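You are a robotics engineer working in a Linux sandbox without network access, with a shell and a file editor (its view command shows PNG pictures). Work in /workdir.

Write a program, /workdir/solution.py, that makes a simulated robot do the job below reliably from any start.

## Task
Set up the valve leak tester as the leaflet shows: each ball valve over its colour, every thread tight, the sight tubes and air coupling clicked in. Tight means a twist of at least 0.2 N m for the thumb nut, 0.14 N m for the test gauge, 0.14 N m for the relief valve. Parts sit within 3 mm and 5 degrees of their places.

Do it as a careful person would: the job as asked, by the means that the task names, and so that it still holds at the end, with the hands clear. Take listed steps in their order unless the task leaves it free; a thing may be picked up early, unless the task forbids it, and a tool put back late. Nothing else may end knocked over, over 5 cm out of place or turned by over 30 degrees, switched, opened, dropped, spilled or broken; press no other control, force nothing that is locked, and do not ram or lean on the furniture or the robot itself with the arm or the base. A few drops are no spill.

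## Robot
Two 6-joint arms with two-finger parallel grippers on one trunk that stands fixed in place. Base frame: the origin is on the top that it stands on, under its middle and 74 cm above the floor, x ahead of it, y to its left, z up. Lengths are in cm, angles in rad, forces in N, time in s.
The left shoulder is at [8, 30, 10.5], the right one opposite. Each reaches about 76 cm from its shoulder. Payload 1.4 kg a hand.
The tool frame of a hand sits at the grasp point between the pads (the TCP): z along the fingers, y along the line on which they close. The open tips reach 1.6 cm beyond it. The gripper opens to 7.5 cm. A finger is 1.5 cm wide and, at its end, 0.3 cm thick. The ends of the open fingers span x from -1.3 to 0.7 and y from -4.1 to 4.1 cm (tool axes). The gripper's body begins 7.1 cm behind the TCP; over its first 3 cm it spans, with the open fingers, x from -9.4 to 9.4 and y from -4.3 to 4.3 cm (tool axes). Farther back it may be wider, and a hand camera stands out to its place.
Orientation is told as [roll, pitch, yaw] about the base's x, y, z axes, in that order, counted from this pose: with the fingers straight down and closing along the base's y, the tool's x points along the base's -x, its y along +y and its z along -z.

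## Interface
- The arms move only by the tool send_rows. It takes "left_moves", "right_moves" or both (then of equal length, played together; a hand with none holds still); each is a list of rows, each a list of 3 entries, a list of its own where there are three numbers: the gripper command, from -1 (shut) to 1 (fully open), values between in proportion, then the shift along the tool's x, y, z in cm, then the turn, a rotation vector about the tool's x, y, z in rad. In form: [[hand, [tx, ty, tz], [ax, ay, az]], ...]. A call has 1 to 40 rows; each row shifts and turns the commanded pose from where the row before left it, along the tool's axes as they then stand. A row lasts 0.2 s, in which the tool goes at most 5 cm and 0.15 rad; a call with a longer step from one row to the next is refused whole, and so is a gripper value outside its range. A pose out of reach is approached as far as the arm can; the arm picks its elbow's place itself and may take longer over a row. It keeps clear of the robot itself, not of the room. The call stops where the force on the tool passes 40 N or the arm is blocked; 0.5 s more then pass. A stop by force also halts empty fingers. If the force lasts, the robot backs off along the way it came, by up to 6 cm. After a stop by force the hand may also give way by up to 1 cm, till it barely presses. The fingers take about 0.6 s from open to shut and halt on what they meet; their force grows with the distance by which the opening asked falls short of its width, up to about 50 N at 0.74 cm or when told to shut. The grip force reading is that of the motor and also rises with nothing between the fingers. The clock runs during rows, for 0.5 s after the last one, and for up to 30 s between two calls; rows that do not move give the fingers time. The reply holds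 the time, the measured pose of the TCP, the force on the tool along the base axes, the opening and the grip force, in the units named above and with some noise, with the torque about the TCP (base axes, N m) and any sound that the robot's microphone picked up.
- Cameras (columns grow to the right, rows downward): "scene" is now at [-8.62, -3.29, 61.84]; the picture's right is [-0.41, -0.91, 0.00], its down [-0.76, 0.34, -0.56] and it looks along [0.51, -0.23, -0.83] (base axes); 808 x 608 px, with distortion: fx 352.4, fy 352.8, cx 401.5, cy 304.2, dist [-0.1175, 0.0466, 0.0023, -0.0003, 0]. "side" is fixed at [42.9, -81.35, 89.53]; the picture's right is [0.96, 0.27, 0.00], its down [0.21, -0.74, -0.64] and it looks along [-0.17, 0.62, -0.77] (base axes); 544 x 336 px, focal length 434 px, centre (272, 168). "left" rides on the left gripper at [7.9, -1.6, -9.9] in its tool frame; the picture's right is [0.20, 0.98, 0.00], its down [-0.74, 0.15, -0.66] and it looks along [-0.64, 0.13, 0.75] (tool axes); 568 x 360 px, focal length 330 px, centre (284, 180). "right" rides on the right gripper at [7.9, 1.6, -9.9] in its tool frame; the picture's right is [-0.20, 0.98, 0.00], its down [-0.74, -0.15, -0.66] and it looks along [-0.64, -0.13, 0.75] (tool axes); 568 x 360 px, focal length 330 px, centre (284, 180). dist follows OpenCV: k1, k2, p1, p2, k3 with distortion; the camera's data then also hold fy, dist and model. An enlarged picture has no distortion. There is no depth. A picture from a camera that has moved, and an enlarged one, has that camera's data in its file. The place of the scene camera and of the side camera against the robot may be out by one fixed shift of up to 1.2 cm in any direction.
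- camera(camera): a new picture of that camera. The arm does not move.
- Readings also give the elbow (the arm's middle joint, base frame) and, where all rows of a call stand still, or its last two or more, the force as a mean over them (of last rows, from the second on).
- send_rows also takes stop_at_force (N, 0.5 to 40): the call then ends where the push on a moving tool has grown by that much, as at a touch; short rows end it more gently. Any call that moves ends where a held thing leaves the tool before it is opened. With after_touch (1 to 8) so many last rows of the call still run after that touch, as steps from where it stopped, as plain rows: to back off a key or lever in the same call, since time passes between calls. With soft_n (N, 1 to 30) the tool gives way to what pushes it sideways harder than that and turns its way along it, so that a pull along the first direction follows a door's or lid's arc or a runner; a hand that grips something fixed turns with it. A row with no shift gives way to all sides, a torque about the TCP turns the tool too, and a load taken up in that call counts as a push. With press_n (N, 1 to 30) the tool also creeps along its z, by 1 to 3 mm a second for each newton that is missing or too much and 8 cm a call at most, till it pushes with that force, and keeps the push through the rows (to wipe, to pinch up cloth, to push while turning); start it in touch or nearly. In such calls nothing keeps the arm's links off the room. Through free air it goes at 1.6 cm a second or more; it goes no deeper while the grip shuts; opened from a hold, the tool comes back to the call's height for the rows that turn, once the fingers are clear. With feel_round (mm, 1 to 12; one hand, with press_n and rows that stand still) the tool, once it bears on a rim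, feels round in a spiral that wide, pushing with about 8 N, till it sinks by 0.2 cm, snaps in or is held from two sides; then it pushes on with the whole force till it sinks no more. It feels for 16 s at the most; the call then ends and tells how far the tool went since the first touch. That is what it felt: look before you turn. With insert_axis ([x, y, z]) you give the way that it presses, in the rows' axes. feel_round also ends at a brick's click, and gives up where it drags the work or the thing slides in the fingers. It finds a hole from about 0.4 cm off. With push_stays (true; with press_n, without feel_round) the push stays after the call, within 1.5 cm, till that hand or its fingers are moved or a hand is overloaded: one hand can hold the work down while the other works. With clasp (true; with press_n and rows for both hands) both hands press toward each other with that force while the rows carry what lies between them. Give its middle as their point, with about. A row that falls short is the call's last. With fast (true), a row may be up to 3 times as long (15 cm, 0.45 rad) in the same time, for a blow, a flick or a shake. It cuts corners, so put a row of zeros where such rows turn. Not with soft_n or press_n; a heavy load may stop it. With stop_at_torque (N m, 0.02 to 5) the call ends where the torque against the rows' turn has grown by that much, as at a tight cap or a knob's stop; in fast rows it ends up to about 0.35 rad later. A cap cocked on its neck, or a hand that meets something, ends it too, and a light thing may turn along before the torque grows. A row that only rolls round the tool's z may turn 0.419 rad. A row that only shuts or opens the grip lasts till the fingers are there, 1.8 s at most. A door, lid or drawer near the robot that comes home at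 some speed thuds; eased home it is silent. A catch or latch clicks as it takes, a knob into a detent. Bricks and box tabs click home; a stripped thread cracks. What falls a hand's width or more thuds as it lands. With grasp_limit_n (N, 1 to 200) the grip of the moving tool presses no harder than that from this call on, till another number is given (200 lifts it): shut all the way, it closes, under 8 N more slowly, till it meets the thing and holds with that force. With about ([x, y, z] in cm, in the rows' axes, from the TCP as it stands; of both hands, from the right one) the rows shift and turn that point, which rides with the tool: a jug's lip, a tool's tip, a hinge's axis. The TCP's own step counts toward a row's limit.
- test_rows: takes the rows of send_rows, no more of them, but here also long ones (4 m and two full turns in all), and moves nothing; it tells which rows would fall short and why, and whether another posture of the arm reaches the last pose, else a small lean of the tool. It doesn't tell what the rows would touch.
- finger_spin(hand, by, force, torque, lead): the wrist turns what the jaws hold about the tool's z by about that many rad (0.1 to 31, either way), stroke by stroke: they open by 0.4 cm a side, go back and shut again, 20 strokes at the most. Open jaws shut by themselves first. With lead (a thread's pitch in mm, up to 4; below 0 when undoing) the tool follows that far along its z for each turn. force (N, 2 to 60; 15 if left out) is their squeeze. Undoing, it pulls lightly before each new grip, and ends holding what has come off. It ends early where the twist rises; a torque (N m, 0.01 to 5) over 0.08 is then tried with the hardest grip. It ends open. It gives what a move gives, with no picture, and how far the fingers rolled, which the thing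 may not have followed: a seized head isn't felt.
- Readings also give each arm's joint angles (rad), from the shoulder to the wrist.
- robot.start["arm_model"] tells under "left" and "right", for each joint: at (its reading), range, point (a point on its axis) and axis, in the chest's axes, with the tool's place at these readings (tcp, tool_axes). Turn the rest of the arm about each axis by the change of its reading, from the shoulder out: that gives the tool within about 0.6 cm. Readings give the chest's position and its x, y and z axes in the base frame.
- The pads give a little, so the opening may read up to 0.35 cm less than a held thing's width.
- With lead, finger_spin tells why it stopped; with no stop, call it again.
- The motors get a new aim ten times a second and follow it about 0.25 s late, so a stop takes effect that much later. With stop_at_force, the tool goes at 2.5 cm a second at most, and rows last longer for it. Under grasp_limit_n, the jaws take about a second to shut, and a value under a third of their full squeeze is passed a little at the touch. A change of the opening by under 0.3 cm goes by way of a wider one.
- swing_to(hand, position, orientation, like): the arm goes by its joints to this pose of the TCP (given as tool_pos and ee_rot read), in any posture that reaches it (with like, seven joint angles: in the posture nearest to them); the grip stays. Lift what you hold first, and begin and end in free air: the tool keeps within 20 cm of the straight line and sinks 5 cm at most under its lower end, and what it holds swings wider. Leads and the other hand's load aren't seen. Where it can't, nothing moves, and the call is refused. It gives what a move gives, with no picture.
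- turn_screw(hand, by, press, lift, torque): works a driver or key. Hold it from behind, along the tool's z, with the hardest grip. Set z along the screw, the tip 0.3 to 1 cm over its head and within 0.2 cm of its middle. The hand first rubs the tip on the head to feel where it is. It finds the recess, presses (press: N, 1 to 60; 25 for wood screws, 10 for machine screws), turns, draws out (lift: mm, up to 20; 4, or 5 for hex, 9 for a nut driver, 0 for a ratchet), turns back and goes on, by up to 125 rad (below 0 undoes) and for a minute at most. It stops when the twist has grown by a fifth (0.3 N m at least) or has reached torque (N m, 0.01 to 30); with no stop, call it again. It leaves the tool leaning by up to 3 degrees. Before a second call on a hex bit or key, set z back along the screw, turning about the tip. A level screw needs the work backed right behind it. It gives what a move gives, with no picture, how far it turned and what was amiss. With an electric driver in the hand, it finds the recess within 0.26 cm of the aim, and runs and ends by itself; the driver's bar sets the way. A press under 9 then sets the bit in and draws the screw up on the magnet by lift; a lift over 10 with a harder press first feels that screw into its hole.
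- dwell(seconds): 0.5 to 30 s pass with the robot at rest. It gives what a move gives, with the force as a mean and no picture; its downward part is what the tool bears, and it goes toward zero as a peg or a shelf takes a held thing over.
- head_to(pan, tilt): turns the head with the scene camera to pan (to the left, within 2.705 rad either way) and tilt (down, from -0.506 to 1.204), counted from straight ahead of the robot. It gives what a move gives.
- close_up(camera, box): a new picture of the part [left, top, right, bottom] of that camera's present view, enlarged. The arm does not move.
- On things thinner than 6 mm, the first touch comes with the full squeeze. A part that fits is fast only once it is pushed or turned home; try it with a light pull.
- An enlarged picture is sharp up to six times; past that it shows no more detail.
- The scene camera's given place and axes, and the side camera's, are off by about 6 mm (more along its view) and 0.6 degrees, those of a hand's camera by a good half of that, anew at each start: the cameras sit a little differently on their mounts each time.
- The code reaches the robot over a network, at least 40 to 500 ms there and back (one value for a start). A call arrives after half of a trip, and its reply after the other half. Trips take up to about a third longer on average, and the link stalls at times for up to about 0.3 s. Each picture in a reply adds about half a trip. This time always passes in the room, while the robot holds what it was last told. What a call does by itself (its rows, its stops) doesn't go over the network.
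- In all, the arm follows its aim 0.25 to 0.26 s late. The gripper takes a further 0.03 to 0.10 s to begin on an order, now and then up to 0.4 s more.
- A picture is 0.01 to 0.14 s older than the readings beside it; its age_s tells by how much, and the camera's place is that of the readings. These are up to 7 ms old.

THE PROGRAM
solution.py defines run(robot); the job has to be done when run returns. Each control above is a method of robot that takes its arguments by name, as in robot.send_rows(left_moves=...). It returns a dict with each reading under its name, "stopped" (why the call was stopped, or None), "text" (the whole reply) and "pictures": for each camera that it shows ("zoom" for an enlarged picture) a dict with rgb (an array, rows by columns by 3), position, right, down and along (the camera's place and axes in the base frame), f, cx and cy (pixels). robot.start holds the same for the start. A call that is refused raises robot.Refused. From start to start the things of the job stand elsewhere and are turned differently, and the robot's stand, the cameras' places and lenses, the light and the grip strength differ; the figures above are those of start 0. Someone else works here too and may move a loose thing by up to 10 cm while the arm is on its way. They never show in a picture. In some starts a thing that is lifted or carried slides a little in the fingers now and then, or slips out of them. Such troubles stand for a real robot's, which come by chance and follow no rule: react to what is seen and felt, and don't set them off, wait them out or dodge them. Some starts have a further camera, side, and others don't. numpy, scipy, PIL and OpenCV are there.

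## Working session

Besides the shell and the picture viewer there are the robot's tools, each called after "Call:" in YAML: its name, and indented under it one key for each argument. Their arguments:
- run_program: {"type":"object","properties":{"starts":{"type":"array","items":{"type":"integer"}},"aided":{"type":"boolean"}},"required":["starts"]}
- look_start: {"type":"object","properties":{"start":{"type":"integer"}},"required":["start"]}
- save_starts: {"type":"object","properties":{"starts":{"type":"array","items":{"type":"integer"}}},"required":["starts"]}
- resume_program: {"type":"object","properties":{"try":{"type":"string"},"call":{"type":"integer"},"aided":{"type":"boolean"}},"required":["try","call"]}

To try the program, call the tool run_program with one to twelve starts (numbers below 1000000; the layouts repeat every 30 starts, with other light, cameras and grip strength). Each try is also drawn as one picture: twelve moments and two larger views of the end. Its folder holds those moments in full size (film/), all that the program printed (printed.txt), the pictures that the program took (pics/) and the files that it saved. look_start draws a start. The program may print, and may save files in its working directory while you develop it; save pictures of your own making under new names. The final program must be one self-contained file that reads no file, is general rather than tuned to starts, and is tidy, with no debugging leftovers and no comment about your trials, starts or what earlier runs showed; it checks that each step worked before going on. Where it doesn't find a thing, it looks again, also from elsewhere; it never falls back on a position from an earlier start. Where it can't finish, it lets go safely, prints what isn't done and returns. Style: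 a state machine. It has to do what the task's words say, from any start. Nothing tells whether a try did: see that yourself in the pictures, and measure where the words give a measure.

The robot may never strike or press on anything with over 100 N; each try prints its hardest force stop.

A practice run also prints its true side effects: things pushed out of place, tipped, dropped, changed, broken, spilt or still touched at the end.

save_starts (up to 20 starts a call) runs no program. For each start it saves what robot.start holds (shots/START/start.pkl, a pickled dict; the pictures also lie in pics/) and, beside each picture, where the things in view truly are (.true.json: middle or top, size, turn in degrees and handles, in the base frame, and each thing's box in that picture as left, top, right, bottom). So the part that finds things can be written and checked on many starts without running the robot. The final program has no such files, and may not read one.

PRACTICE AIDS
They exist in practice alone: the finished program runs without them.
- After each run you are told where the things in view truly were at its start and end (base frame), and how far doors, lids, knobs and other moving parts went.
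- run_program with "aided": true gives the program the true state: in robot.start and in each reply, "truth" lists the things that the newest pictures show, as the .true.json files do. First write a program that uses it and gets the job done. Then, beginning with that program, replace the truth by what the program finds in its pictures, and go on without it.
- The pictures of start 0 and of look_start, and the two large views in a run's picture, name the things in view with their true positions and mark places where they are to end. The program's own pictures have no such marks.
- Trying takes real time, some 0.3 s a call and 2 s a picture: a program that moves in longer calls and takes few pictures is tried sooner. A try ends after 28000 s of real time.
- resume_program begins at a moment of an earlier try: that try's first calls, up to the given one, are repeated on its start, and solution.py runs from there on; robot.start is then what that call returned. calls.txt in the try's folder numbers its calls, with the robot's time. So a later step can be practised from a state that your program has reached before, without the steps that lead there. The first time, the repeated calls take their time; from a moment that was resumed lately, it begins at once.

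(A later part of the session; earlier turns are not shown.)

```bash
cd /workdir; cat src/f_arm.py src/g_job.py
```

```text
# ---------------------------------------------------------------- the arm

FULL_OPENING = 7.5
FINGERTIP = 1.78
POST = np.array([(0, 0, 2, 5.5), (0, 0, 8, 5.2), (-1, 0, 13, 3), (-2.5, 0, 17, 3), (-4, 0, 21, 3), (-6, 0, 25, 3)])


class Setback(Exception):
    """A step did not work; the state machine decides what to do about it."""


def box_distance(points, low, high):
    outside = np.maximum(np.array(low) - points, points - np.array(high))
    return norm(outside.clip(0)) + outside.max(-1).clip(None, 0)


def between(start, end, share):
    turn = turn_of(start[:3, :3].T @ end[:3, :3])
    return frame(start[:3, 3] + share * (end[:3, 3] - start[:3, 3]), start[:3, :3] @ rot(share * turn))


class Arm:
    """Moves the true tool pose.  Each joint is led by the amount that friction makes it lag."""
    JOINT_MARGIN = .05

    def __init__(self, robot, hand, world):
        self.robot, self.hand, self.kinematics = robot, hand, Kinematics(hand)
        self.reading = robot.start
        self.joints = self.kinematics.from_reading(self.read('joint angles'))
        self.given_mount = inverse(self.kinematics.forward(self.joints)) @ View.given_pose(robot.start['pictures'][hand])
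        self.tool = Tool(world, self.kinematics, self.joints)
        self.camera = Node(world, 'hand camera', self.tool, self.given_mount, (.3, .3, .3, .005, .005, .005))
        self.fingers = {side: Node(world, 'finger', self.tool, frame(), FIXED, finger_shape(side)) for side in (-1, 1)}
        self.lag, self.sides = np.zeros(6), np.zeros(6)
        self.lag_scale = np.ones((2, 6))
        self.aim, self.aim_known = self.joints, False
        self.width, self.rows, self.last_leg = FULL_OPENING, [], np.zeros(6)
        self.take(robot.start)

    def read(self, name):
        return self.reading[f'{self.hand}_{name}']

    def take(self, reply):
        """Takes over the readings of a reply."""
        self.reading = reply
        self.joints = self.kinematics.from_reading(self.read('joint angles'))
        self.tool.set_joints(self.joints, self.sides)
        for side, finger in self.fingers.items():
            finger.put(self.tool, frame([0, side * self.read('opening') / 2, 0]), (0, .03, 0, 0, 0, 0))
        if self.aim_known:
            self.lag = self.aim - self.joints
        else:
            self.aim = self.joints + self.lag
        self.planned = self.pose()
        return reply

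    def pose(self):
        return self.tool.pose()

    def reaches(self, pose, margin=JOINT_MARGIN):
        return self.kinematics.margin(self.tool.joints_for(pose, np.zeros(6))) > margin

    def leaned(self, pose):
        """The pose, with the fingers leaning outward as little as brings it within reach."""
        bearing = self.kinematics.bearing(pose[:3, 3])
        for lean in np.arange(0, 1.2, .025):
            candidate = frame(pose[:3, 3], rot(-lean * rot_z(bearing)[:, 1]) @ pose[:3, :3])
            if self.reaches(candidate):
                return candidate
        raise Setback('a place is out of reach')

    def body_gap(self, pose, opening, balls):
        """The least distance of the gripper's body and camera from these balls."""
        points, half = apply(inverse(pose), balls[:, :3]), 3.2 + .83 * opening
        body = box_distance(points, (-8.7, -half, -12), (.1, half, -5.7))
        camera = norm(points - [7.7, -1.9 * self.kinematics.side, -12]) - 1.3
        return (np.minimum(body, camera) - balls[:, 3]).min()

    def robot_gap(self, pose, opening):
        base, shoulder, elbow = self.kinematics.chain(self.tool.joints_for(pose, np.zeros(6)))[1][:3]
        own = np.vstack([np.linspace(base * [1, 1, 0], base + 3.7 * UP, 6), np.linspace(shoulder, elbow, 10)])
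        return self.body_gap(pose, opening, np.vstack([np.c_[own, np.full(len(own), 5.15)], POST]))

    def finger_gap(self, pose, opening, points):
        points = apply(inverse(pose), points)
        return min(((points - [0, side * opening / 2, 0]) @ planes[:, :3].T + planes[:, 3]).max(1).min()
                   for side, finger in self.fingers.items() for planes in finger.shape.blocks)

    def usual_lag(self, joints):
        return np.array([6, 4 + 1.6 * abs(self.kinematics.weight_torques(joints)[1]), 14, 9, 6, 9]) / 1000

    def row(self, shift=(0, 0, 0), turn=(0, 0, 0)):
        return [float(2 * self.width / FULL_OPENING - 1), [float(x) for x in shift], [float(x) for x in turn]]

    def plan(self, poses, speed=1.):
        """Queues the rows of one leg through these poses, starting and ending softly."""
        if not self.aim_known:
            self.regain_aim()
        stations, sides = [self.joints], self.sides
        for pose in poses:
            sides = np.clip(sides + (self.tool.joints_for(pose, sides) - stations[-1]) / .004, -1, 1)
            stations.append(self.tool.joints_for(pose, sides))
        stations = np.array(stations)
        if min(self.kinematics.margin(joints) for joints in stations[1:]) < 0:
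            raise Setback('a place is out of reach')
        lengths = [0.]
        for start, end in zip(stations, stations[1:]):
            _, origins, axes = self.kinematics.chain((start + end) / 2)
            tool = self.kinematics.forward((start + end) / 2)[:3, 3]
            shift, turn = (end - start) @ np.cross(axes, tool - origins), (end - start) @ axes
            lengths.append(lengths[-1] + max(norm(shift) / 3.8, norm(turn) / .13, np.abs(end - start).max() / .16, 1e-6))
        count = 2
        while True:
            steps = speed * np.minimum(np.minimum(np.arange(1, count + 1) / 2.5, (np.arange(count, 0, -1) / 4) ** 1.5), 1)
            if steps.sum() >= lengths[-1]:
                break
            count += 1
        for length in np.cumsum(steps) / steps.sum() * lengths[-1]:
            self.step_to(np.array([np.interp(length, lengths, column) for column in stations.T]))
        self.sides, self.last_leg, self.planned = sides, stations[-1] - stations[-2], poses[-1]

    def step_to(self, joints):
        change = joints - self.joints
        most = self.usual_lag(joints) * self.lag_scale[(change > 0).astype(int), range(6)]
        wanted = np.sign(change) * most - self.lag
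        self.lag = self.lag + wanted * np.clip(20 * np.abs(change) / (np.abs(wanted) + 1e-9), 0, 1)
        start, end = self.kinematics.forward(self.aim), self.kinematics.forward(joints + self.lag)
        whole = inverse(start) @ end
        count = int(max(norm(whole[:3, 3]) / 4.9, norm(turn_of(whole[:3, :3])) / .147)) + 1
        for index in range(count):
            part = inverse(between(start, end, index / count)) @ between(start, end, (index + 1) / count)
            self.rows.append(self.row(part[:3, 3], turn_of(part[:3, :3])))
        self.joints, self.aim = joints, joints + self.lag

    def plan_line(self, pose, speed=1., lean=False):
        count = int(norm(pose[:3, 3] - self.planned[:3, 3]) / 1.5) + 1
        poses = [between(self.planned, pose, (index + 1) / count) for index in range(count)]
        self.plan([self.leaned(step) for step in poses] if lean else poses, speed)

    def send(self, **options):
        """Plays the queued rows and learns how far each joint lagged."""
        rows, self.rows = self.rows + [self.row()], []
        for first in range(0, len(rows), 40):
            reply = self.robot.send_rows(**{f'{self.hand}_moves': rows[first:first + 40]}, **options)
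            if reply['stopped'] or any('out of reach' in key for key in reply):
                self.aim_known = False
                self.take(reply)
                return False
        self.take(reply)
        if self.aim_known:
            for joint in np.flatnonzero(np.abs(self.last_leg) > .004):
                way = int(self.last_leg[joint] > 0)
                seen = self.lag[joint] * (2 * way - 1) / self.usual_lag(self.joints)[joint]
                self.lag_scale[way, joint] += .4 * (np.clip(seen, .2, 2.2) - self.lag_scale[way, joint])
        self.last_leg = np.zeros(6)
        return True

    def go(self):
        if not self.send():
            raise Setback('the arm was stopped on its way')

    def regain_aim(self):
        """After a touch the commanded pose is unknown; a swing to where the arm stands sets it anew."""
        self.aim = np.clip(self.joints + self.lag, Kinematics.LOW + .01, Kinematics.HIGH - .01)
        pose = self.kinematics.forward(self.aim)
        angles = Rotation.from_matrix(pose[:3, :3] @ FINGERS_DOWN).as_euler('xyz')
        reply = self.robot.swing_to(hand=self.hand, position=pose[:3, 3].tolist(), orientation=angles.tolist())
        self.aim_known = True
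        self.take(reply)

    def miss(self, pose, point=(0, 0, FINGERTIP)):
        return apply(self.pose(), point) - apply(pose, point)

    def settle(self, pose, tolerance=.08, point=(0, 0, FINGERTIP)):
        """Corrects until a point of the tool is where the pose puts it."""
        for _ in range(3):
            if norm(self.miss(pose, point) * [1, 1, .5]) < tolerance:
                break
            self.plan([pose], .15)
            self.go()

    def set_width(self, width, **options):
        self.width, self.rows = width, []
        reply = self.robot.send_rows(**{f'{self.hand}_moves': [self.row()]}, **options)
        self.aim_known &= not reply['stopped']
        self.take(reply)
        return self.read('opening')

    def press(self, force, count, **options):
        """Lets the robot push straight down with a force for a number of rows."""
        down = self.pose()[:3, :3].T @ -UP
        reply = self.robot.send_rows(**{f'{self.hand}_moves': [self.row()] * count}, press_n=force,
                                     insert_axis=down.tolist(), **options)
        self.aim_known = False
        return self.take(reply)


# ---------------------------------------------------------------- the job

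POCKETS = [(x, y) for x in (-4.6, 0, 4.6) for y in (-2.3, 2.3)]


class Kind:
    """How a kind of part is held: heights are counted from its shoulder."""

    def __init__(self, width, tips, top, spigot, spare=.7):
        self.width, self.tips, self.top, self.spigot = width, tips, top, spigot
        self.opening = width + 2 * spare


KINDS = {'valve': Kind(1.3, .55, 1.7, 1.7), 'plate': Kind(4.4, .15, 1.2, 0), 'nut': Kind(2.66, .45, 1.5, 0),
         'gauge': Kind(4.2, 1.1, 2.8, 1.1), 'relief valve': Kind(2.6, 1.3, 3.05, 1.1),
         'coupling': Kind(1.7, .7, 2.45, 1.1), 'tube': Kind(2.05, 2.9, 5.3, 1., .55)}


class Job:
    def __init__(self, robot):
        self.robot, self.world = robot, World()
        self.mats = {}
        self.scene_camera = Node(self.world, 'scene camera', None, frame(), FIXED)
        self.scene_given = None
        self.tall = None
        self.arm = None
        self.held = None

    # ------------------------------------------------------------ looking

    def view_of(self, camera, picture, whole=True):
        if whole and camera not in self.mats:
            colour = mat_colour(picture['rgb'])
            if colour is not None:
                self.mats[camera] = colour
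        given = View.given_pose(picture)
        if camera == 'scene':
            if self.scene_given is None or np.abs(given - self.scene_given).max() > .02:
                self.scene_given = given
                self.scene_camera.put(None, given, (.8, .8, 1., .01, .01, .01))
            eye = self.scene_camera
        else:
            self.arm.tool.set_joints(self.arm.kinematics.solve(given @ inverse(self.arm.given_mount)), self.arm.sides)
            eye = self.arm.camera
        return View(picture, self.mats.get(camera, self.mats['scene']), eye)

    def look(self, camera=None):
        camera = camera or self.arm.hand
        return self.view_of(camera, self.robot.camera(camera=camera)['pictures'][camera])

    def look_closer(self, view, centre, size):
        """An enlarged picture of what lies within a size around a point."""
        camera = 'scene' if view.eye is self.scene_camera else self.arm.hand
        depth = apply(inverse(view.eye.pose()), centre)[2]
        half = np.minimum(view.size / view.size[0] * max(size * view.focal / depth, view.size[0] / 6), view.size) / 2
        middle = np.clip(view.project(centre), half, view.size - half)
        box = [int(value) for value in (*(middle - half), *(middle + half))]
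        return self.view_of(camera, self.robot.close_up(camera=camera, box=box)['pictures']['zoom'], whole=False)

    def new_thing(self, name, shape, height):
        return Node(self.world, name, None, frame([0, 0, height]) @ frame([-200, 0, 0]), FIXED, shape)

    def new_tray(self, name, half_size, height, pockets, parts):
        tray = self.new_thing(name, tray_shape(*half_size, height, pockets), height)
        for pocket, (kind, shape) in zip(pockets, parts):
            Node(self.world, kind, tray, frame([*pocket, 0]), SEATED, shape)
        return tray

    def spot(self, view, thing, centre, radius, others=()):
        """Searches a view for a loose thing and confirms it by its edges."""
        before, small = thing.local, thing.name == 'nut'
        for score, pose in search(view, thing, centre, radius, .3 if small else .4, 1 if small else 72):
            if score < .45:
                break
            if any(norm(other.place()[:2] - pose[:2, 3]) < 2 for other in others):
                continue
            size = 2.6 * norm(thing.shape.spots[:, :2]).max() + 7
            close = self.look_closer(view, pose[:3, 3], size) if view.eye is self.scene_camera else view
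            ways = [pose, pose @ frame(axes=rot_z(PI))] if thing.name == 'manifold' else [pose]
            matches = []
            for way in ways:
                thing.put(None, way, ROUGHLY_PLACED)
                matches.append(self.world.fit(close, thing.family(), keep=False) if len(ways) > 1 else 1)
            thing.put(None, ways[np.argmax(matches)], ROUGHLY_PLACED)
            if self.world.fit(close, thing.family(), .6):
                return True
        thing.put(None, before, ROUGHLY_PLACED)
        return False

    # ------------------------------------------------------------ moving

    def obstacle_points(self, skip=()):
        return np.vstack([apply(node.pose(), node.shape.edges[:, :3]) for node in self.world.nodes
                          if node.shape and node.parent is not self.arm.tool and node not in skip])

    def travel(self, pose, width=None, speed=1.):
        """Up, across at a height that clears everything on the way, and down."""
        arm, kinematics = self.arm, self.arm.kinematics
        start = arm.planned
        ends = [(kinematics.bearing(end[:3, 3]), kinematics.distance(end[:3, 3])) for end in (start, pose)]
        track = np.array([kinematics.around(*polar, 0) for polar in np.linspace(*ends, 20)])
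        points = self.obstacle_points()
        near = norm(points[:, None, :2] - track[:, :2]).min(1) < 6
        hanging = apply(inverse(start), apply(self.held.pose(), [0, 0, -KINDS[self.held.name].spigot]))[2] if self.held else 0
        height = points[near, 2].max(initial=2) + 1.5 + max(hanging, FINGERTIP)
        if start[2, 3] < height - .3:
            arm.plan_line(shifted(start, (height - start[2, 3]) * UP), speed, lean=True)
        arm.width = arm.width if width is None else width
        over = arm.leaned(shifted(pose, max(height - pose[2, 3], 0) * UP))
        arm.plan(self.way_across(arm.planned, over), speed)
        if over[2, 3] > pose[2, 3] + .01:
            arm.plan([arm.leaned(between(shifted(pose, (over[2, 3] - pose[2, 3]) * UP), pose, share))
                      for share in (.25, .5, .75)] + [pose], .7 * speed)
        arm.go()

    def way_across(self, start, end):
        """Poses on a curve round the arm's base, moved in or out where the hand would near the robot."""
        arm, kinematics = self.arm, self.arm.kinematics
        first, last = kinematics.solve(start), kinematics.solve(end)
        count = int(np.abs(last - first).max() / .15) + 1
        poses = []
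        for share in np.arange(1, count) / count:
            pose = kinematics.forward(first + share * (last - first))
            pose[2, 3] = start[2, 3] + share * (end[2, 3] - start[2, 3])
            outward = rot_z(kinematics.bearing(pose[:3, 3]))[:, 0]
            options = [arm.leaned(shifted(pose, step * outward)) for step in (0,)]
            poses.append(options[0])
        return poses + [end]

    def awkwardness(self, pose, opening, points):
        """A cost for standing here: high near the robot, near other things and near the joints' ends."""
        arm = self.arm
        margin = arm.kinematics.margin(arm.tool.joints_for(pose, np.zeros(6)))
        if margin < arm.JOINT_MARGIN + .01:
            return np.inf
        cost = 10 * max(.2 - margin, 0) + 4 * max(2.5 - arm.robot_gap(pose, opening), 0) ** 2
        points = points[norm(points[:, :2] - pose[:2, 3]) < 14]
        if len(points):
            cost += 20 * max(.6 - arm.finger_gap(pose, opening, points), 0)
            cost += 5 * max(1.5 - arm.body_gap(pose, opening, np.c_[points, np.zeros(len(points))]), 0)
        return cost

    def best_pose(self, place, tilt, opening, points, rise, yaws=np.radians(np.arange(-110, 111, 10))):
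        """The cheapest tool pose at a place from which it can also rise straight up."""
        options = []
        for yaw in yaws:
            pose = self.arm.kinematics.pose(place, yaw, tilt)
            cost = self.awkwardness(pose, opening, points) + .4 * abs(yaw)
            if cost < np.inf:
                cost += .5 * self.awkwardness(shifted(pose, rise * UP), opening, points)
            options.append((cost, pose))
        return min(options, key=lambda option: option[0])

    # ------------------------------------------------------------ states

    def survey(self):
        world = self.world
        view = self.view_of('scene', self.robot.start['pictures']['scene'])
        self.manifold = self.new_thing('manifold', manifold_shape(), BLOCK_TOP)
        self.plate = self.new_thing('plate', plate_shape(), 1.2)
        self.valve_tray = self.new_tray('valve tray', (6.8, 4.4), 2.3, POCKETS, [('valve', valve_shape(ANY_VALVE))] * 6)
        self.tube_tray = self.new_tray('tube tray', (6.8, 4.4), 1.6, POCKETS, [('tube', tube_shape())] * 6)
        self.fitting_tray = self.new_tray('fitting tray', (6.6, 1.7), 1.7, [(-5, 0), (0, 0), (5, 0)], [
            ('relief valve', relief_shape()), ('gauge', gauge_shape()), ('coupling', coupling_shape())])
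        self.nuts = [self.new_thing('nut', nut_shape(), 0) for _ in STUDS]
        place = search(view, self.manifold, (30, 0), 55, .6, 36)[0][1][:3, 3]
        self.arm = arm = Arm(self.robot, 'left' if place[1] > 0 else 'right', world)
        kinematics = arm.kinematics
        missing = [self.manifold, self.plate, self.valve_tray, self.tube_tray, self.fitting_tray, *self.nuts]
        arm.plan([kinematics.pose(kinematics.around(kinematics.bearing(arm.pose()[:3, 3]), 24, 14))])
        for turn in (1, -1):
            arm.plan([kinematics.pose(kinematics.around(kinematics.bearing(place) + turn * kinematics.side, 20, 14))])
            arm.go()
            view = self.look('scene')
            taken = [*self.nuts, *self.fitting_tray.family()]
            missing = [thing for thing in missing if not self.spot(
                view, thing, kinematics.base[:2] + [20, 0], 50, [other for other in taken if other is not thing] if thing in self.nuts else ())]
            if not missing:
                break
        print('missing', [thing.name for thing in missing])

    def calibrate(self):
        arm, kinematics, world = self.arm, self.arm.kinematics, self.world
        manifold = self.manifold.pose()
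        points = self.obstacle_points()
        for x, yaw, height, width in ((0, 0, 14, 7.5), (-7, 1.3, 10, 4.5), (7, -1.3, 10, 2.), (0, 0, 9, 3.)):
            target = apply(manifold, [x, 2, 0])
            options = []
            for turn in yaw + np.linspace(-.7, .7, 8):
                pose = kinematics.pose(target, turn)
                pose = shifted(pose, pose[:3, 0] * (height - 8) * .5 + (height - target[2]) * UP)
                options.append((self.awkwardness(pose, width, points) + abs(turn - yaw), pose))
            self.travel(min(options, key=lambda option: option[0])[1], width)
            view = self.look()
            world.fit(view, list(arm.fingers.values()))
            world.fit(view, [self.manifold])
            world.fit(view, [self.plate])
```

```bash
cd /workdir; cat dev.py exp1.py build.py mont.py; cat runs/009_start1/log.txt; cat runs/009_start1/printed.txt
```

```text
# ---- development wrapper: logging, overlays, checkpoints
import pickle, os, sys, time, json
np.set_printoptions(suppress=True,linewidth=220,precision=3)
LOG=open('log.txt','a'); STATE={'n':0,'job':None,'calls':0,'truth':[]}
def note(*a):
    j=STATE['job']; LOG.write(f"[{STATE['calls']} {j.arm.reading['clock'] if j and j.arm else 0:.0f}] "+' '.join(f'{x:.3f}' if isinstance(x,(float,np.floating)) else str(x) for x in a)+'\n'); LOG.flush()
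class Spy:
    def __init__(s,r): s._r=r; s.start=r.start; s.Refused=r.Refused; STATE['truth']=r.start.get('truth',[])
    def __getattr__(s,k):
        f=getattr(s._r,k)
        def g(**a):
            r=f(**a); STATE['calls']+=1
            if r.get('truth'): STATE['truth']=r['truth']
            if k not in('camera','close_up'):
                h=STATE['job'].arm.hand; rows=a.get(h+'_moves',[])
                extra=[l for l in r['text'].split('\n') if l and not any(l.startswith(p) for p in ('clock','left_','right_','chest','head'))]
                note(' ',k,len(rows) or '',{x:(np.round(y,2).tolist() if isinstance(y,list) else y) for x,y in a.items() if x not in('left_moves','right_moves','hand','position','orientation')} or '','t',r.get('clock'),'F',r.get(h+'_contact_force'),'M',r.get(h+'_moment'),'o',r.get(h+'_opening'),r.get(h+'_gripper_force'),*extra)
            return r
        return g
_fit=World.fit
def fit(self,view,things,least=.55,keep=True):
    before=[apply(inverse(view.eye.pose()),t.place()) for t in things[:1]]; t0=time.process_time()
    q=_fit(self,view,things,least,keep); r=self.rate(view,things)
    d=view.eye.pose()[:3,:3]@(apply(inverse(view.eye.pose()),things[0].place())-before[0])
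    note('fit',getattr(view,'no',''),things[0].name,len(things),round(q,2),'rate',np.round(r,2),'moved',np.round(d,2),f'{time.process_time()-t0:.1f}s')
    if not hasattr(view,'over'): view.over=cv2.resize(view.rgb[:,:,::-1],None,fx=2,fy=2,interpolation=cv2.INTER_CUBIC)
    if keep:
        for s in self.sights(view,things):
            for p in s.edge_pixels()[0]: cv2.circle(view.over,tuple(np.round(((p+.5)*2-.5)*16).astype(int)),12,(0,255,255) if q else (0,0,255),-1,cv2.LINE_AA,4)
        cv2.imwrite(f'v{view.no:03d}.jpg',view.over)
    return q
World.fit=fit
_view=View.__init__
def vinit(self,*a): _view(self,*a); self.no=STATE['n']; STATE['n']+=1
View.__init__=vinit
_send=Arm.send
def send(self,**o):
    goal=self.planned; ok=_send(self,**o); note('   miss',np.round(self.miss(goal),2),'deg',np.round(np.degrees(turn_of(self.pose()[:3,:3]@goal[:3,:3].T)),1),'lag',(self.lag*1000).round().astype(int),'at',np.round(self.pose()[:3,3],1)); return ok
Arm.send=send
def vs_truth(job):
    names={'valve':'ball valve','plate':'clamp plate','nut':'thumb nut','gauge':'test gauge','relief valve':'relief valve','tube':'sight tube'}; o=[]
    for n in job.world.nodes:
        c=[np.array([*t['centre'][:2],t['foot_top_z'][1]]) for t in STATE['truth'] if t['name']==names.get(n.name)]
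        if c:
            p=apply(n.pose(),[0,0,KINDS[n.name].top]); d=min((p-x for x in c),key=norm)
            if norm(d)<2.5: o.append(f'{n.name[:5]}{np.round(d,1).tolist()}')
    note('vs truth',*o)
class _P(pickle.Pickler):
    def persistent_id(s,o):
        if isinstance(o,Spy): return 'robot'
        if isinstance(o,type) and globals().get(o.__name__) is o and o.__module__==__name__: return 'class '+o.__name__
def save(job,tag):
    _P(open(f"ck_{STATE['calls']}_{tag}.pkl",'wb')).dump((job,STATE['n'],STATE['calls'])); note('checkpoint',tag)
def restore(robot,path):
    u=pickle.Unpickler(open(path,'rb')); u.persistent_load=lambda k: robot if k=='robot' else globals()[k[6:]]
    job,STATE['n'],STATE['calls']=u.load(); STATE['job']=job; return job
def run(robot):
    robot=Spy(robot); job=STATE['job']=Job(robot); job.survey(); vs_truth(job); save(job,'survey'); job.calibrate(); vs_truth(job)
    note('errors',(job.arm.tool.errors*1000).round().astype(int).tolist(),'mount',job.arm.camera.local[:3,3]-job.arm.given_mount[:3,3],'M',job.manifold.place()); save(job,'cal')
import glob,sys
parts=sorted(glob.glob('/workdir/src/[a-y]_*.py'))
code=''.join(open(p).read() for p in parts)
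if __name__=='__main__':
    extra=''.join('\n\n'+open(f).read() for f in sys.argv[1:])
    open('/workdir/solution.py','w').write(code+extra); print(len((code+extra).splitlines()),'lines')
import cv2, numpy as np, sys
def mont(files, out, cols=3, w=None, labels=None):
    ims=[cv2.imread(f) if isinstance(f,str) else f for f in files]
    if w: ims=[cv2.resize(i,(w,int(i.shape[0]*w/i.shape[1])),interpolation=cv2.INTER_AREA if w<i.shape[1] else cv2.INTER_CUBIC) for i in ims]
    H=max(i.shape[0] for i in ims); W=max(i.shape[1] for i in ims)
    rows=(len(ims)+cols-1)//cols
    o=np.zeros((rows*H,cols*W,3),np.uint8)
    for k,i in enumerate(ims):
        i=i.copy()
        if i.ndim==2: i=cv2.cvtColor(i,cv2.COLOR_GRAY2BGR)
        l=labels[k] if labels else (files[k][-22:] if isinstance(files[k],str) else str(k))
        cv2.putText(i,str(l),(3,14),0,0.45,(0,255,255),1)
        o[k//cols*H:k//cols*H+i.shape[0],k%cols*W:k%cols*W+i.shape[1]]=i
    cv2.imwrite(out,o)
if __name__=='__main__':
    mont(sys.argv[4:],sys.argv[1],int(sys.argv[2]),int(sys.argv[3]))
[1 0]   swing_to   t 1.100 F [-0.1, 0.2, -0.7] M [0.0, -0.01, 0.02] o 7.500 0.000
[2 1]   send_rows 19  t 5.600 F [1.7, -0.3, 0.8] M [0.01, 0.06, -0.02] o 7.500 0.000 left joints allow a turn about the tool's z of: [2.094, -2.269]
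[2 6]    miss [-0.39 -0.13 -0.07] deg [-0.   0.9 -0.6] lag [ 6 -6  6  6 -8  1] at [13.3 48.4 13.9]
[4 6] fit 2 manifold 1 0.800 rate [  0.33   0.97 433.  ] moved [0. 0. 0.] 0.5s
[4 6] fit 2 manifold 1 0.000 rate [  0.19   0.57 458.  ] moved [0. 0. 0.] 0.5s
[4 6] fit 2 manifold 1 0.800 rate [  0.8    0.97 433.  ] moved [ 0.05  0.03 -0.41] 0.5s
[5 6] fit 3 plate 1 0.860 rate [  0.86   1.   292.  ] moved [-0.03 -0.41  0.12] 0.6s
[6 6] fit 4 valve tray 7 0.000 rate [  0.08   0.55 465.  ] moved [0. 0. 0.] 0.9s
[7 6] fit 5 valve tray 7 0.000 rate [  0.06   0.64 432.  ] moved [0. 0. 0.] 1.3s
[8 6] fit 6 tube tray 7 0.890 rate [  0.89   0.97 638.  ] moved [-0.07  0.13  0.55] 1.3s
[9 6] fit 7 fitting tray 4 0.830 rate [  0.83   0.98 279.  ] moved [ 0.03 -0.18  0.02] 0.8s
[10 6] fit 8 nut 1 0.000 rate [ 0.5  1.  74. ] moved [0. 0. 0.] 0.1s
[11 6] fit 9 nut 1 0.000 rate [ 0.08  0.   44.  ] moved [0. 0. 0.] 0.1s
[12 6] fit 10 nut 1 0.000 rate [ 0.52  1.   74.  ] moved [0. 0. 0.] 0.2s
[13 6] fit 11 nut 1 0.000 rate [ 0.07  0.   44.  ] moved [0. 0. 0.] 0.1s
[14 6]   send_rows 19  t 22.500 F [1.2, 0.0, 0.1] M [0.02, 0.03, -0.04] o 7.500 0.100 left joints allow a turn about the tool's z of: [2.094, -2.094]
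[14 22]    miss [ 0.16 -0.52 -0.01] deg [-0.9  0.4  0.3] lag [-9 -1 -3 -2 10  6] at [19.8 14.9 14. ]
[16 22] fit 13 valve tray 7 0.000 rate [  0.04   0.76 436.  ] moved [0. 0. 0.] 1.1s
[17 22] fit 14 valve tray 7 0.000 rate [  0.05   0.81 435.  ] moved [0. 0. 0.] 1.1s
[18 22] fit 15 valve tray 7 0.000 rate [  0.09   0.59 165.  ] moved [0. 0. 0.] 0.8s
[19 22] fit 16 valve tray 7 0.000 rate [  0.11   0.59 152.  ] moved [0. 0. 0.] 0.8s
[19 22] vs truth plate[-0.0, -0.6, 0.0] tube[-0.2, -0.7, 0.0] tube[-0.2, -0.7, 0.0] tube[-0.2, -0.6, 0.0] tube[-0.2, -0.6, 0.0] tube[-0.2, -0.7, 0.0] tube[-0.1, -0.7, 0.0] relie[-0.2, -0.8, -0.0] gauge[-0.3, -0.7, 0.0]
[19 22] checkpoint survey
[20 22]   send_rows 11  t 31.500 F [0.8, -0.9, 1.1] M [-0.01, 0.01, 0.01] o 7.500 0.100 left joints allow a turn about the tool's z of: [2.094, -2.269]
[20 32]    miss [-0.21  0.14 -0.04] deg [ 0.1  0.3 -0.3] lag [ 2 -6  7  5  3  0] at [24.3 33.3 14. ]
[21 32] fit 17 finger 2 0.840 rate [  0.84   1.   255.  ] moved [0.48 0.03 0.03] 0.2s
[21 32] fit 17 manifold 1 0.840 rate [  0.84   1.   383.  ] moved [ 0.13  1.19 -0.45] 0.6s
[21 32] fit 17 plate 1 0.940 rate [  0.94   1.   182.  ] moved [ 0.   -0.05  0.09] 0.1s
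[22 32]   send_rows 16  t 36.600 F [0.6, -0.5, 0.4] M [-0.04, 0.03, -0.01] o 4.500 0.300 left joints allow a turn about the tool's z of: [3.316, -0.873]
[22 37]    miss [ 0.05 -0.05 -0.06] deg [ 0. -0. -0.] lag [ 7  7  7 -6 -4  5] at [27.7 39.3  9.9]
[23 37] fit 18 finger 2 0.890 rate [  0.89   1.   257.  ] moved [-0.01  0.   -0.  ] 0.1s
[23 37] fit 18 manifold 1 0.860 rate [  0.86   1.   185.  ] moved [ 0.34  0.21 -0.08] 0.1s
[23 37] fit 18 plate 1 0.910 rate [  0.91   1.   108.  ] moved [-0.03  0.01 -0.  ] 0.0s
[24 37]   send_rows 29  t 43.500 F [1.4, 0.8, 1.0] M [-0.04, -0.01, 0.07] o 2.000 0.100 left joints allow a turn about the tool's z of: [0.698, -3.665]
[24 44]    miss [-0.08 -0.01  0.  ] deg [ 0.   0.1 -0. ] lag [-6 -6  7  4  7 -7] at [27.4 27.3 10. ]
[25 44] fit 19 finger 2 0.840 rate [  0.84   1.   242.  ] moved [ 0.01 -0.   -0.01] 0.1s
[25 44] fit 19 manifold 1 0.890 rate [  0.89   1.   167.  ] moved [ 0.06 -0.25 -0.05] 0.1s
[25 44] fit 19 plate 1 0.890 rate [  0.89   1.   111.  ] moved [-0.   -0.07  0.01] 0.0s
[26 44]   send_rows 17  t 48.100 F [-3.3, -0.9, -1.0] M [0.03, 0.04, 0.01] o 3.000 0.000 left joints allow a turn about the tool's z of: [2.094, -2.269]
[26 48]    miss [ 0.14 -0.05 -0.03] deg [ 0.1 -0.2 -0.2] lag [ 9  6 -9 -5 -5  5] at [27.2 33.2  9. ]
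[27 48] fit 20 finger 2 0.850 rate [  0.85   1.   257.  ] moved [-0.    0.01 -0.  ] 0.1s
[27 48] fit 20 manifold 1 0.830 rate [  0.83   1.   349.  ] moved [-0.   -0.11 -0.04] 0.1s
[27 48] fit 20 plate 1 0.900 rate [  0.9   1.  158. ] moved [-0.01 -0.01 -0.  ] 0.1s
[27 48] vs truth plate[-0.1, -0.2, 0.0] tube[-0.3, -0.2, 0.0] tube[-0.3, -0.3, 0.0] tube[-0.2, -0.2, 0.0] tube[-0.3, -0.2, 0.0] tube[-0.2, -0.2, 0.0] tube[-0.2, -0.2, 0.0] relie[-0.3, -0.3, -0.0] gauge[-0.4, -0.3, 0.0]
[27 48] errors [[1, 6, -21, 31, -22, 13], [0, -1, 0, 1, -4, 0], [-3, 0, 0, -2, 0, -1], [0, 0, 0, 0, 2, 1]] mount [0.498 0.019 0.046] M [25.488 33.764  2.956]
[27 48] checkpoint cal
missing ['valve tray', 'nut', 'nut']
```

```bash
cd /workdir/runs/009_start1; python3 ../../mont.py ../../tmp/m.jpg 3 640 v004.jpg v005.jpg v008.jpg v009.jpg v013.jpg v006.jpg; ls pics; cat ../009_start6/log.txt | cut -c1-220
```

```text
000_left.json
000_left.png
000_right.json
000_right.png
000_scene.json
000_scene.png
000_side.json
000_side.png
004_scene.json
004_scene.png
005_zoom.json
005_zoom.png
006_zoom.json
006_zoom.png
007_zoom.json
007_zoom.png
008_zoom.json
008_zoom.png
010_zoom.json
010_zoom.png
011_zoom.json
011_zoom.png
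012_zoom.json
012_zoom.png
014_zoom.json
014_zoom.png
015_zoom.json
015_zoom.png
016_zoom.json
016_zoom.png
019_scene.json
019_scene.png
020_zoom.json
020_zoom.png
021_zoom.json
021_zoom.png
022_zoom.json
022_zoom.png
023_zoom.json
023_zoom.png
026_left.json
026_left.png
029_left.json
029_left.png
032_left.json
032_left.png
034_left.json
034_left.png
[1 0]   swing_to   t 1.100 F [0.3, 0.9, 0.5] M [0.0, -0.01, 0.02] o 7.490 0.100
[2 1]   send_rows 14  t 4.500 F [1.0, 0.3, -0.2] M [0.0, -0.04, 0.01] o 7.490 0.000 right joints allow a turn about the tool's z of: [2.269, -2.094]
[2 4]    miss [-0.4   0.01 -0.07] deg [0.  0.8 0.5] lag [-5 -8  7  1 -1  0] at [ 23.8 -38.4  13.9]
[4 4] fit 2 manifold 1 0.860 rate [  0.31   1.   435.  ] moved [0. 0. 0.] 0.6s
[4 4] fit 2 manifold 1 0.000 rate [  0.13   0.56 458.  ] moved [0. 0. 0.] 0.6s
[4 4] fit 2 manifold 1 0.860 rate [  0.86   1.   435.  ] moved [-0.34  0.49 -0.32] 0.6s
[5 4] fit 3 plate 1 0.890 rate [  0.89   1.   292.  ] moved [ 0.13 -0.17  0.12] 0.5s
[6 4] fit 4 valve tray 7 0.820 rate [  0.82   1.   469.  ] moved [-0.02  0.15  0.52] 1.0s
[7 4] fit 5 tube tray 7 0.910 rate [  0.91   0.95 638.  ] moved [0.33 0.05 0.08] 1.4s
[8 4] fit 6 fitting tray 4 0.820 rate [  0.82   0.98 263.  ] moved [0.07 0.04 0.03] 0.8s
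[9 4] fit 7 nut 1 0.000 rate [ 0.21  1.   74.  ] moved [0. 0. 0.] 0.3s
[10 4] fit 8 nut 1 0.000 rate [ 0.24  1.   73.  ] moved [0. 0. 0.] 0.3s
[11 4] fit 9 nut 1 0.000 rate [0.51 1.   4.  ] moved [0. 0. 0.] 0.0s
[12 4] fit 10 nut 1 0.000 rate [ 0.2  1.  74. ] moved [0. 0. 0.] 0.2s
[13 4] fit 11 nut 1 0.000 rate [ 0.21  1.   73.  ] moved [0. 0. 0.] 0.3s
[14 4] fit 12 nut 1 0.000 rate [0.53 1.   4.  ] moved [0. 0. 0.] 0.0s
[15 4]   send_rows 19  t 20.400 F [0.0, -1.3, -0.2] M [-0.05, -0.01, -0.05] o 7.490 0.000 right joints allow a turn about the tool's z of: [2.094, -2.094]
[15 20]    miss [-0.14  0.47  0.14] deg [ 0.8  0.4 -0.6] lag [ 7  6 -2 -3 -1  0] at [ 6.  -9.6 14.1]
[17 20] fit 14 nut 1 0.000 rate [ 0.22  1.   74.  ] moved [0. 0. 0.] 0.2s
[18 20] fit 15 nut 1 0.000 rate [0.54 1.   4.  ] moved [0. 0. 0.] 0.0s
[19 20] fit 16 nut 1 0.000 rate [ 0.2   0.81 73.  ] moved [0. 0. 0.] 0.3s
[20 20] fit 17 nut 1 0.000 rate [ 0.21  1.   74.  ] moved [0. 0. 0.] 0.3s
[21 20] fit 18 nut 1 0.000 rate [0.51 1.   4.  ] moved [0. 0. 0.] 0.0s
[22 20] fit 19 nut 1 0.000 rate [ 0.2   0.81 73.  ] moved [0. 0. 0.] 0.2s
[22 20] vs truth plate[1.0, -0.4, 0.0] valve[0.9, -0.5, 0.0] valve[0.9, -0.6, 0.0] valve[0.9, -0.5, 0.0] valve[1.0, -0.6, 0.0] valve[1.0, -0.7, 0.0] valve[1.0, -0.6, 0.0] tube[1.1, -0.5, 0.0] tube[1.1, -0.5, 0.0] tube[1.
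[22 20] checkpoint survey
[23 20]   send_rows 13  t 26.600 F [-2.9, -1.7, -1.5] M [0.06, -0.02, 0.02] o 7.490 0.100 right joints allow a turn about the tool's z of: [1.92, -2.269]
[23 27]    miss [ 0.07  0.02 -0.09] deg [-0.4  0.1  0.1] lag [-8  7 -5  4 -1 -6] at [ 29.2 -14.8  13.9]
[24 27] fit 20 finger 2 0.810 rate [  0.81   1.   254.  ] moved [ 0.14 -0.17  0.51] 0.3s
[24 27] fit 20 manifold 1 0.790 rate [  0.79   1.   327.  ] moved [-0.93  0.79 -0.41] 0.5s
[24 27] fit 20 plate 1 0.860 rate [  0.86   1.   242.  ] moved [-0.07  0.04  0.12] 0.1s
[25 27]   send_rows 16  t 31.500 F [1.6, 0.0, 1.0] M [-0.01, 0.03, -0.02] o 4.490 0.000 right joints allow a turn about the tool's z of: [3.316, -0.873]
[25 32]    miss [ 0.02 -0.08  0.03] deg [0.1 0.3 0.2] lag [ 11 -12  12 -10   0   1] at [27.3 -9.5 10. ]
[26 32] fit 21 finger 2 0.740 rate [  0.74   1.   254.  ] moved [ 0.01 -0.    0.01] 0.1s
[26 32] fit 21 manifold 1 0.770 rate [  0.77   1.   185.  ] moved [0.13 0.62 0.06] 0.1s
[26 32] fit 21 plate 1 0.860 rate [  0.86   1.   113.  ] moved [-0.05  0.07 -0.05] 0.1s
[27 32]   send_rows 28  t 38.200 F [-0.8, 0.5, 0.4] M [-0.01, 0.01, 0.04] o 1.990 0.200 right joints allow a turn about the tool's z of: [0.698, -3.491]
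[27 38]    miss [ 0.12 -0.22 -0.05] deg [-0.3  0.1 -0. ] lag [ -1   6  -2   0  -1 -10] at [ 36.4 -17.7   9.9]
[28 38] fit 22 finger 2 0.830 rate [  0.83   1.   213.  ] moved [ 0. -0.  0.] 0.1s
[28 38] fit 22 manifold 1 0.820 rate [  0.82   1.   174.  ] moved [ 0.22 -0.08 -0.15] 0.1s
[28 38] fit 22 plate 1 0.000 rate [0. 1. 0.] moved [0. 0. 0.] 0.0s
[29 38]   send_rows 16  t 42.400 F [-1.6, -1.8, -0.4] M [-0.06, -0.03, -0.04] o 3.000 0.000 right joints allow a turn about the tool's z of: [1.92, -2.269]
[29 42]    miss [ 0.05  0.16 -0.13] deg [ 0.  -0.   0.1] lag [ 5  6 -4 -6  2  7] at [ 31.4 -13.5   8.9]
[30 42] fit 23 finger 2 0.810 rate [  0.81   1.   256.  ] moved [ 0.    0.   -0.01] 0.1s
[30 42] fit 23 manifold 1 0.730 rate [  0.73   1.   277.  ] moved [-0.07  0.09  0.01] 0.1s
[30 42] fit 23 plate 1 0.870 rate [  0.87   0.98 186.  ] moved [-0.01  0.01  0.02] 0.1s
[30 42] vs truth plate[0.2, -0.5, 0.0] valve[0.1, -0.5, 0.0] valve[0.1, -0.5, 0.0] valve[0.1, -0.5, 0.0] valve[0.2, -0.5, 0.0] valve[0.2, -0.6, 0.0] valve[0.1, -0.5, 0.0] tube[0.2, -0.6, 0.0] tube[0.2, -0.7, 0.0] tube[0.
[30 42] errors [[-19, 19, -34, 46, -8, 32], [0, -1, 0, 1, -2, 0], [-2, 0, 2, -1, -1, -1], [-1, 0, 0, 0, -2, 0]] mount [0.009 0.222 0.526] M [ 29.537 -14.93    2.946]
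[30 42] checkpoint cal
```

View /workdir/tmp/m.jpg

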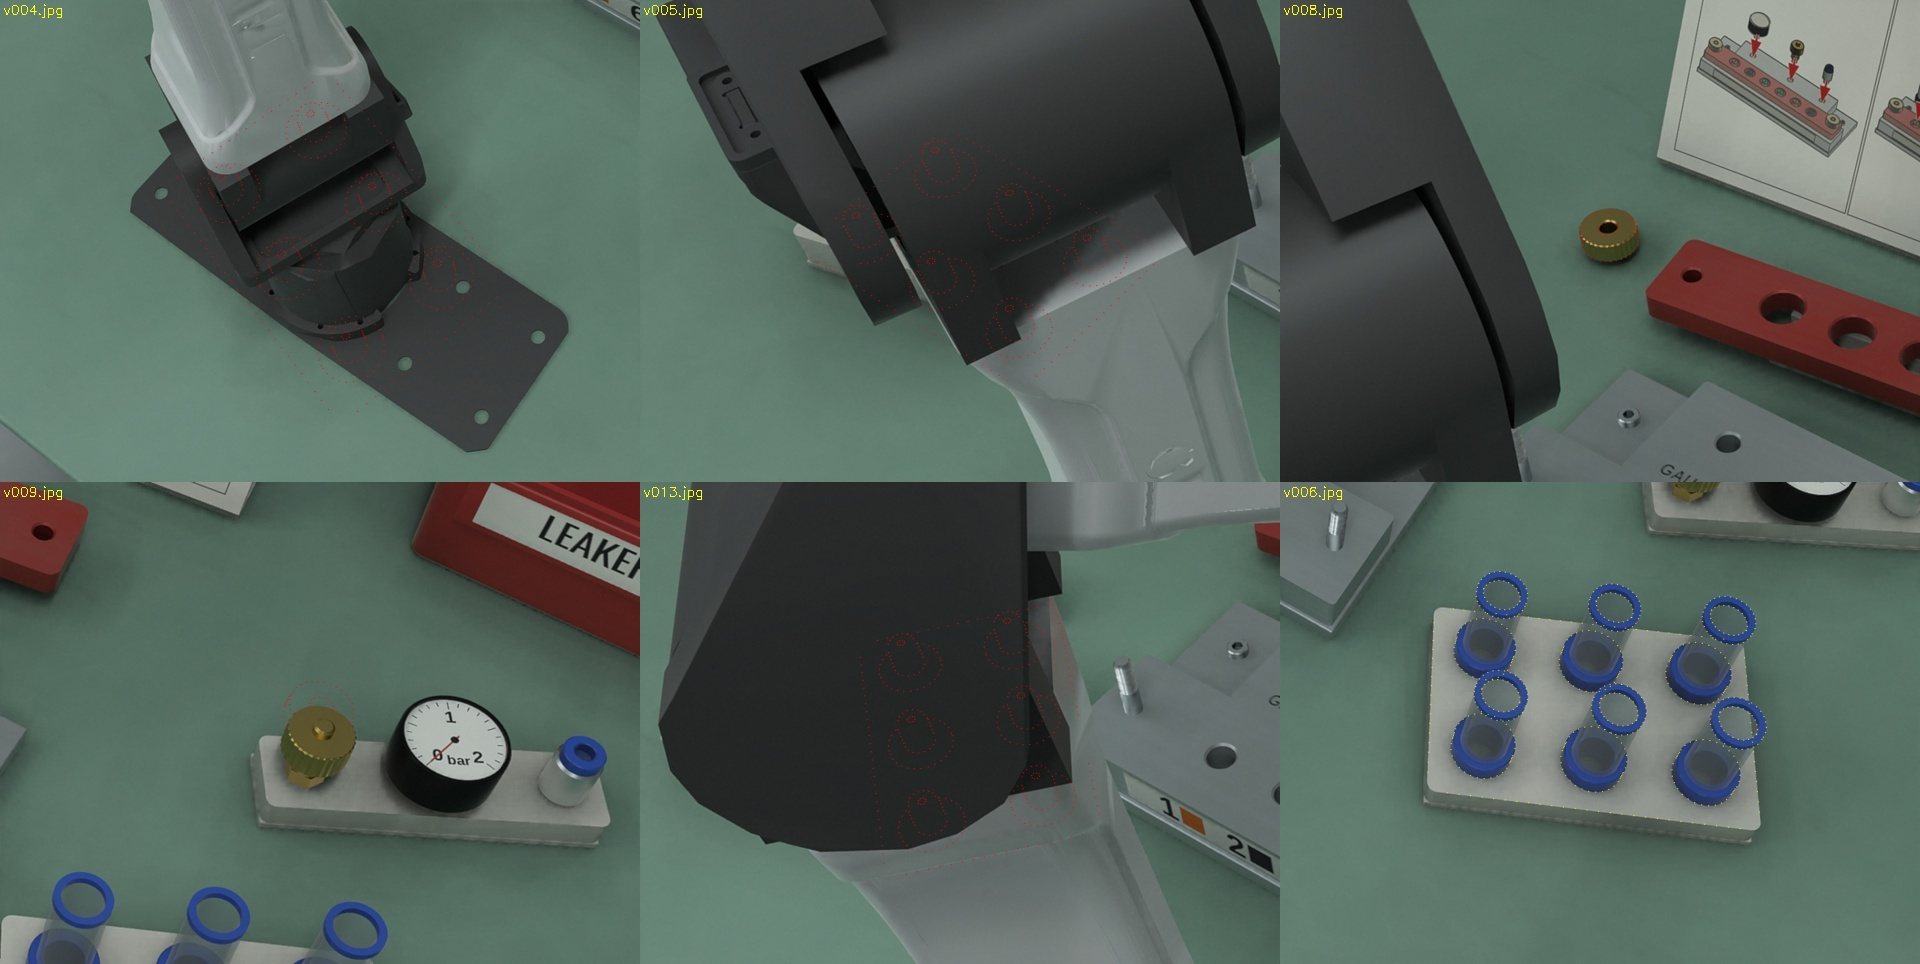

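```bash
cd /workdir/runs/009_start1; python3 ../../mont.py ../../tmp/m.jpg 3 660 pics/000_scene.png pics/004_scene.png pics/019_scene.png ../009_start6/pics/000_scene.png $(ls ../009_start6/pics/*_scene.png | tail -2)
```

```text
(no output)
```

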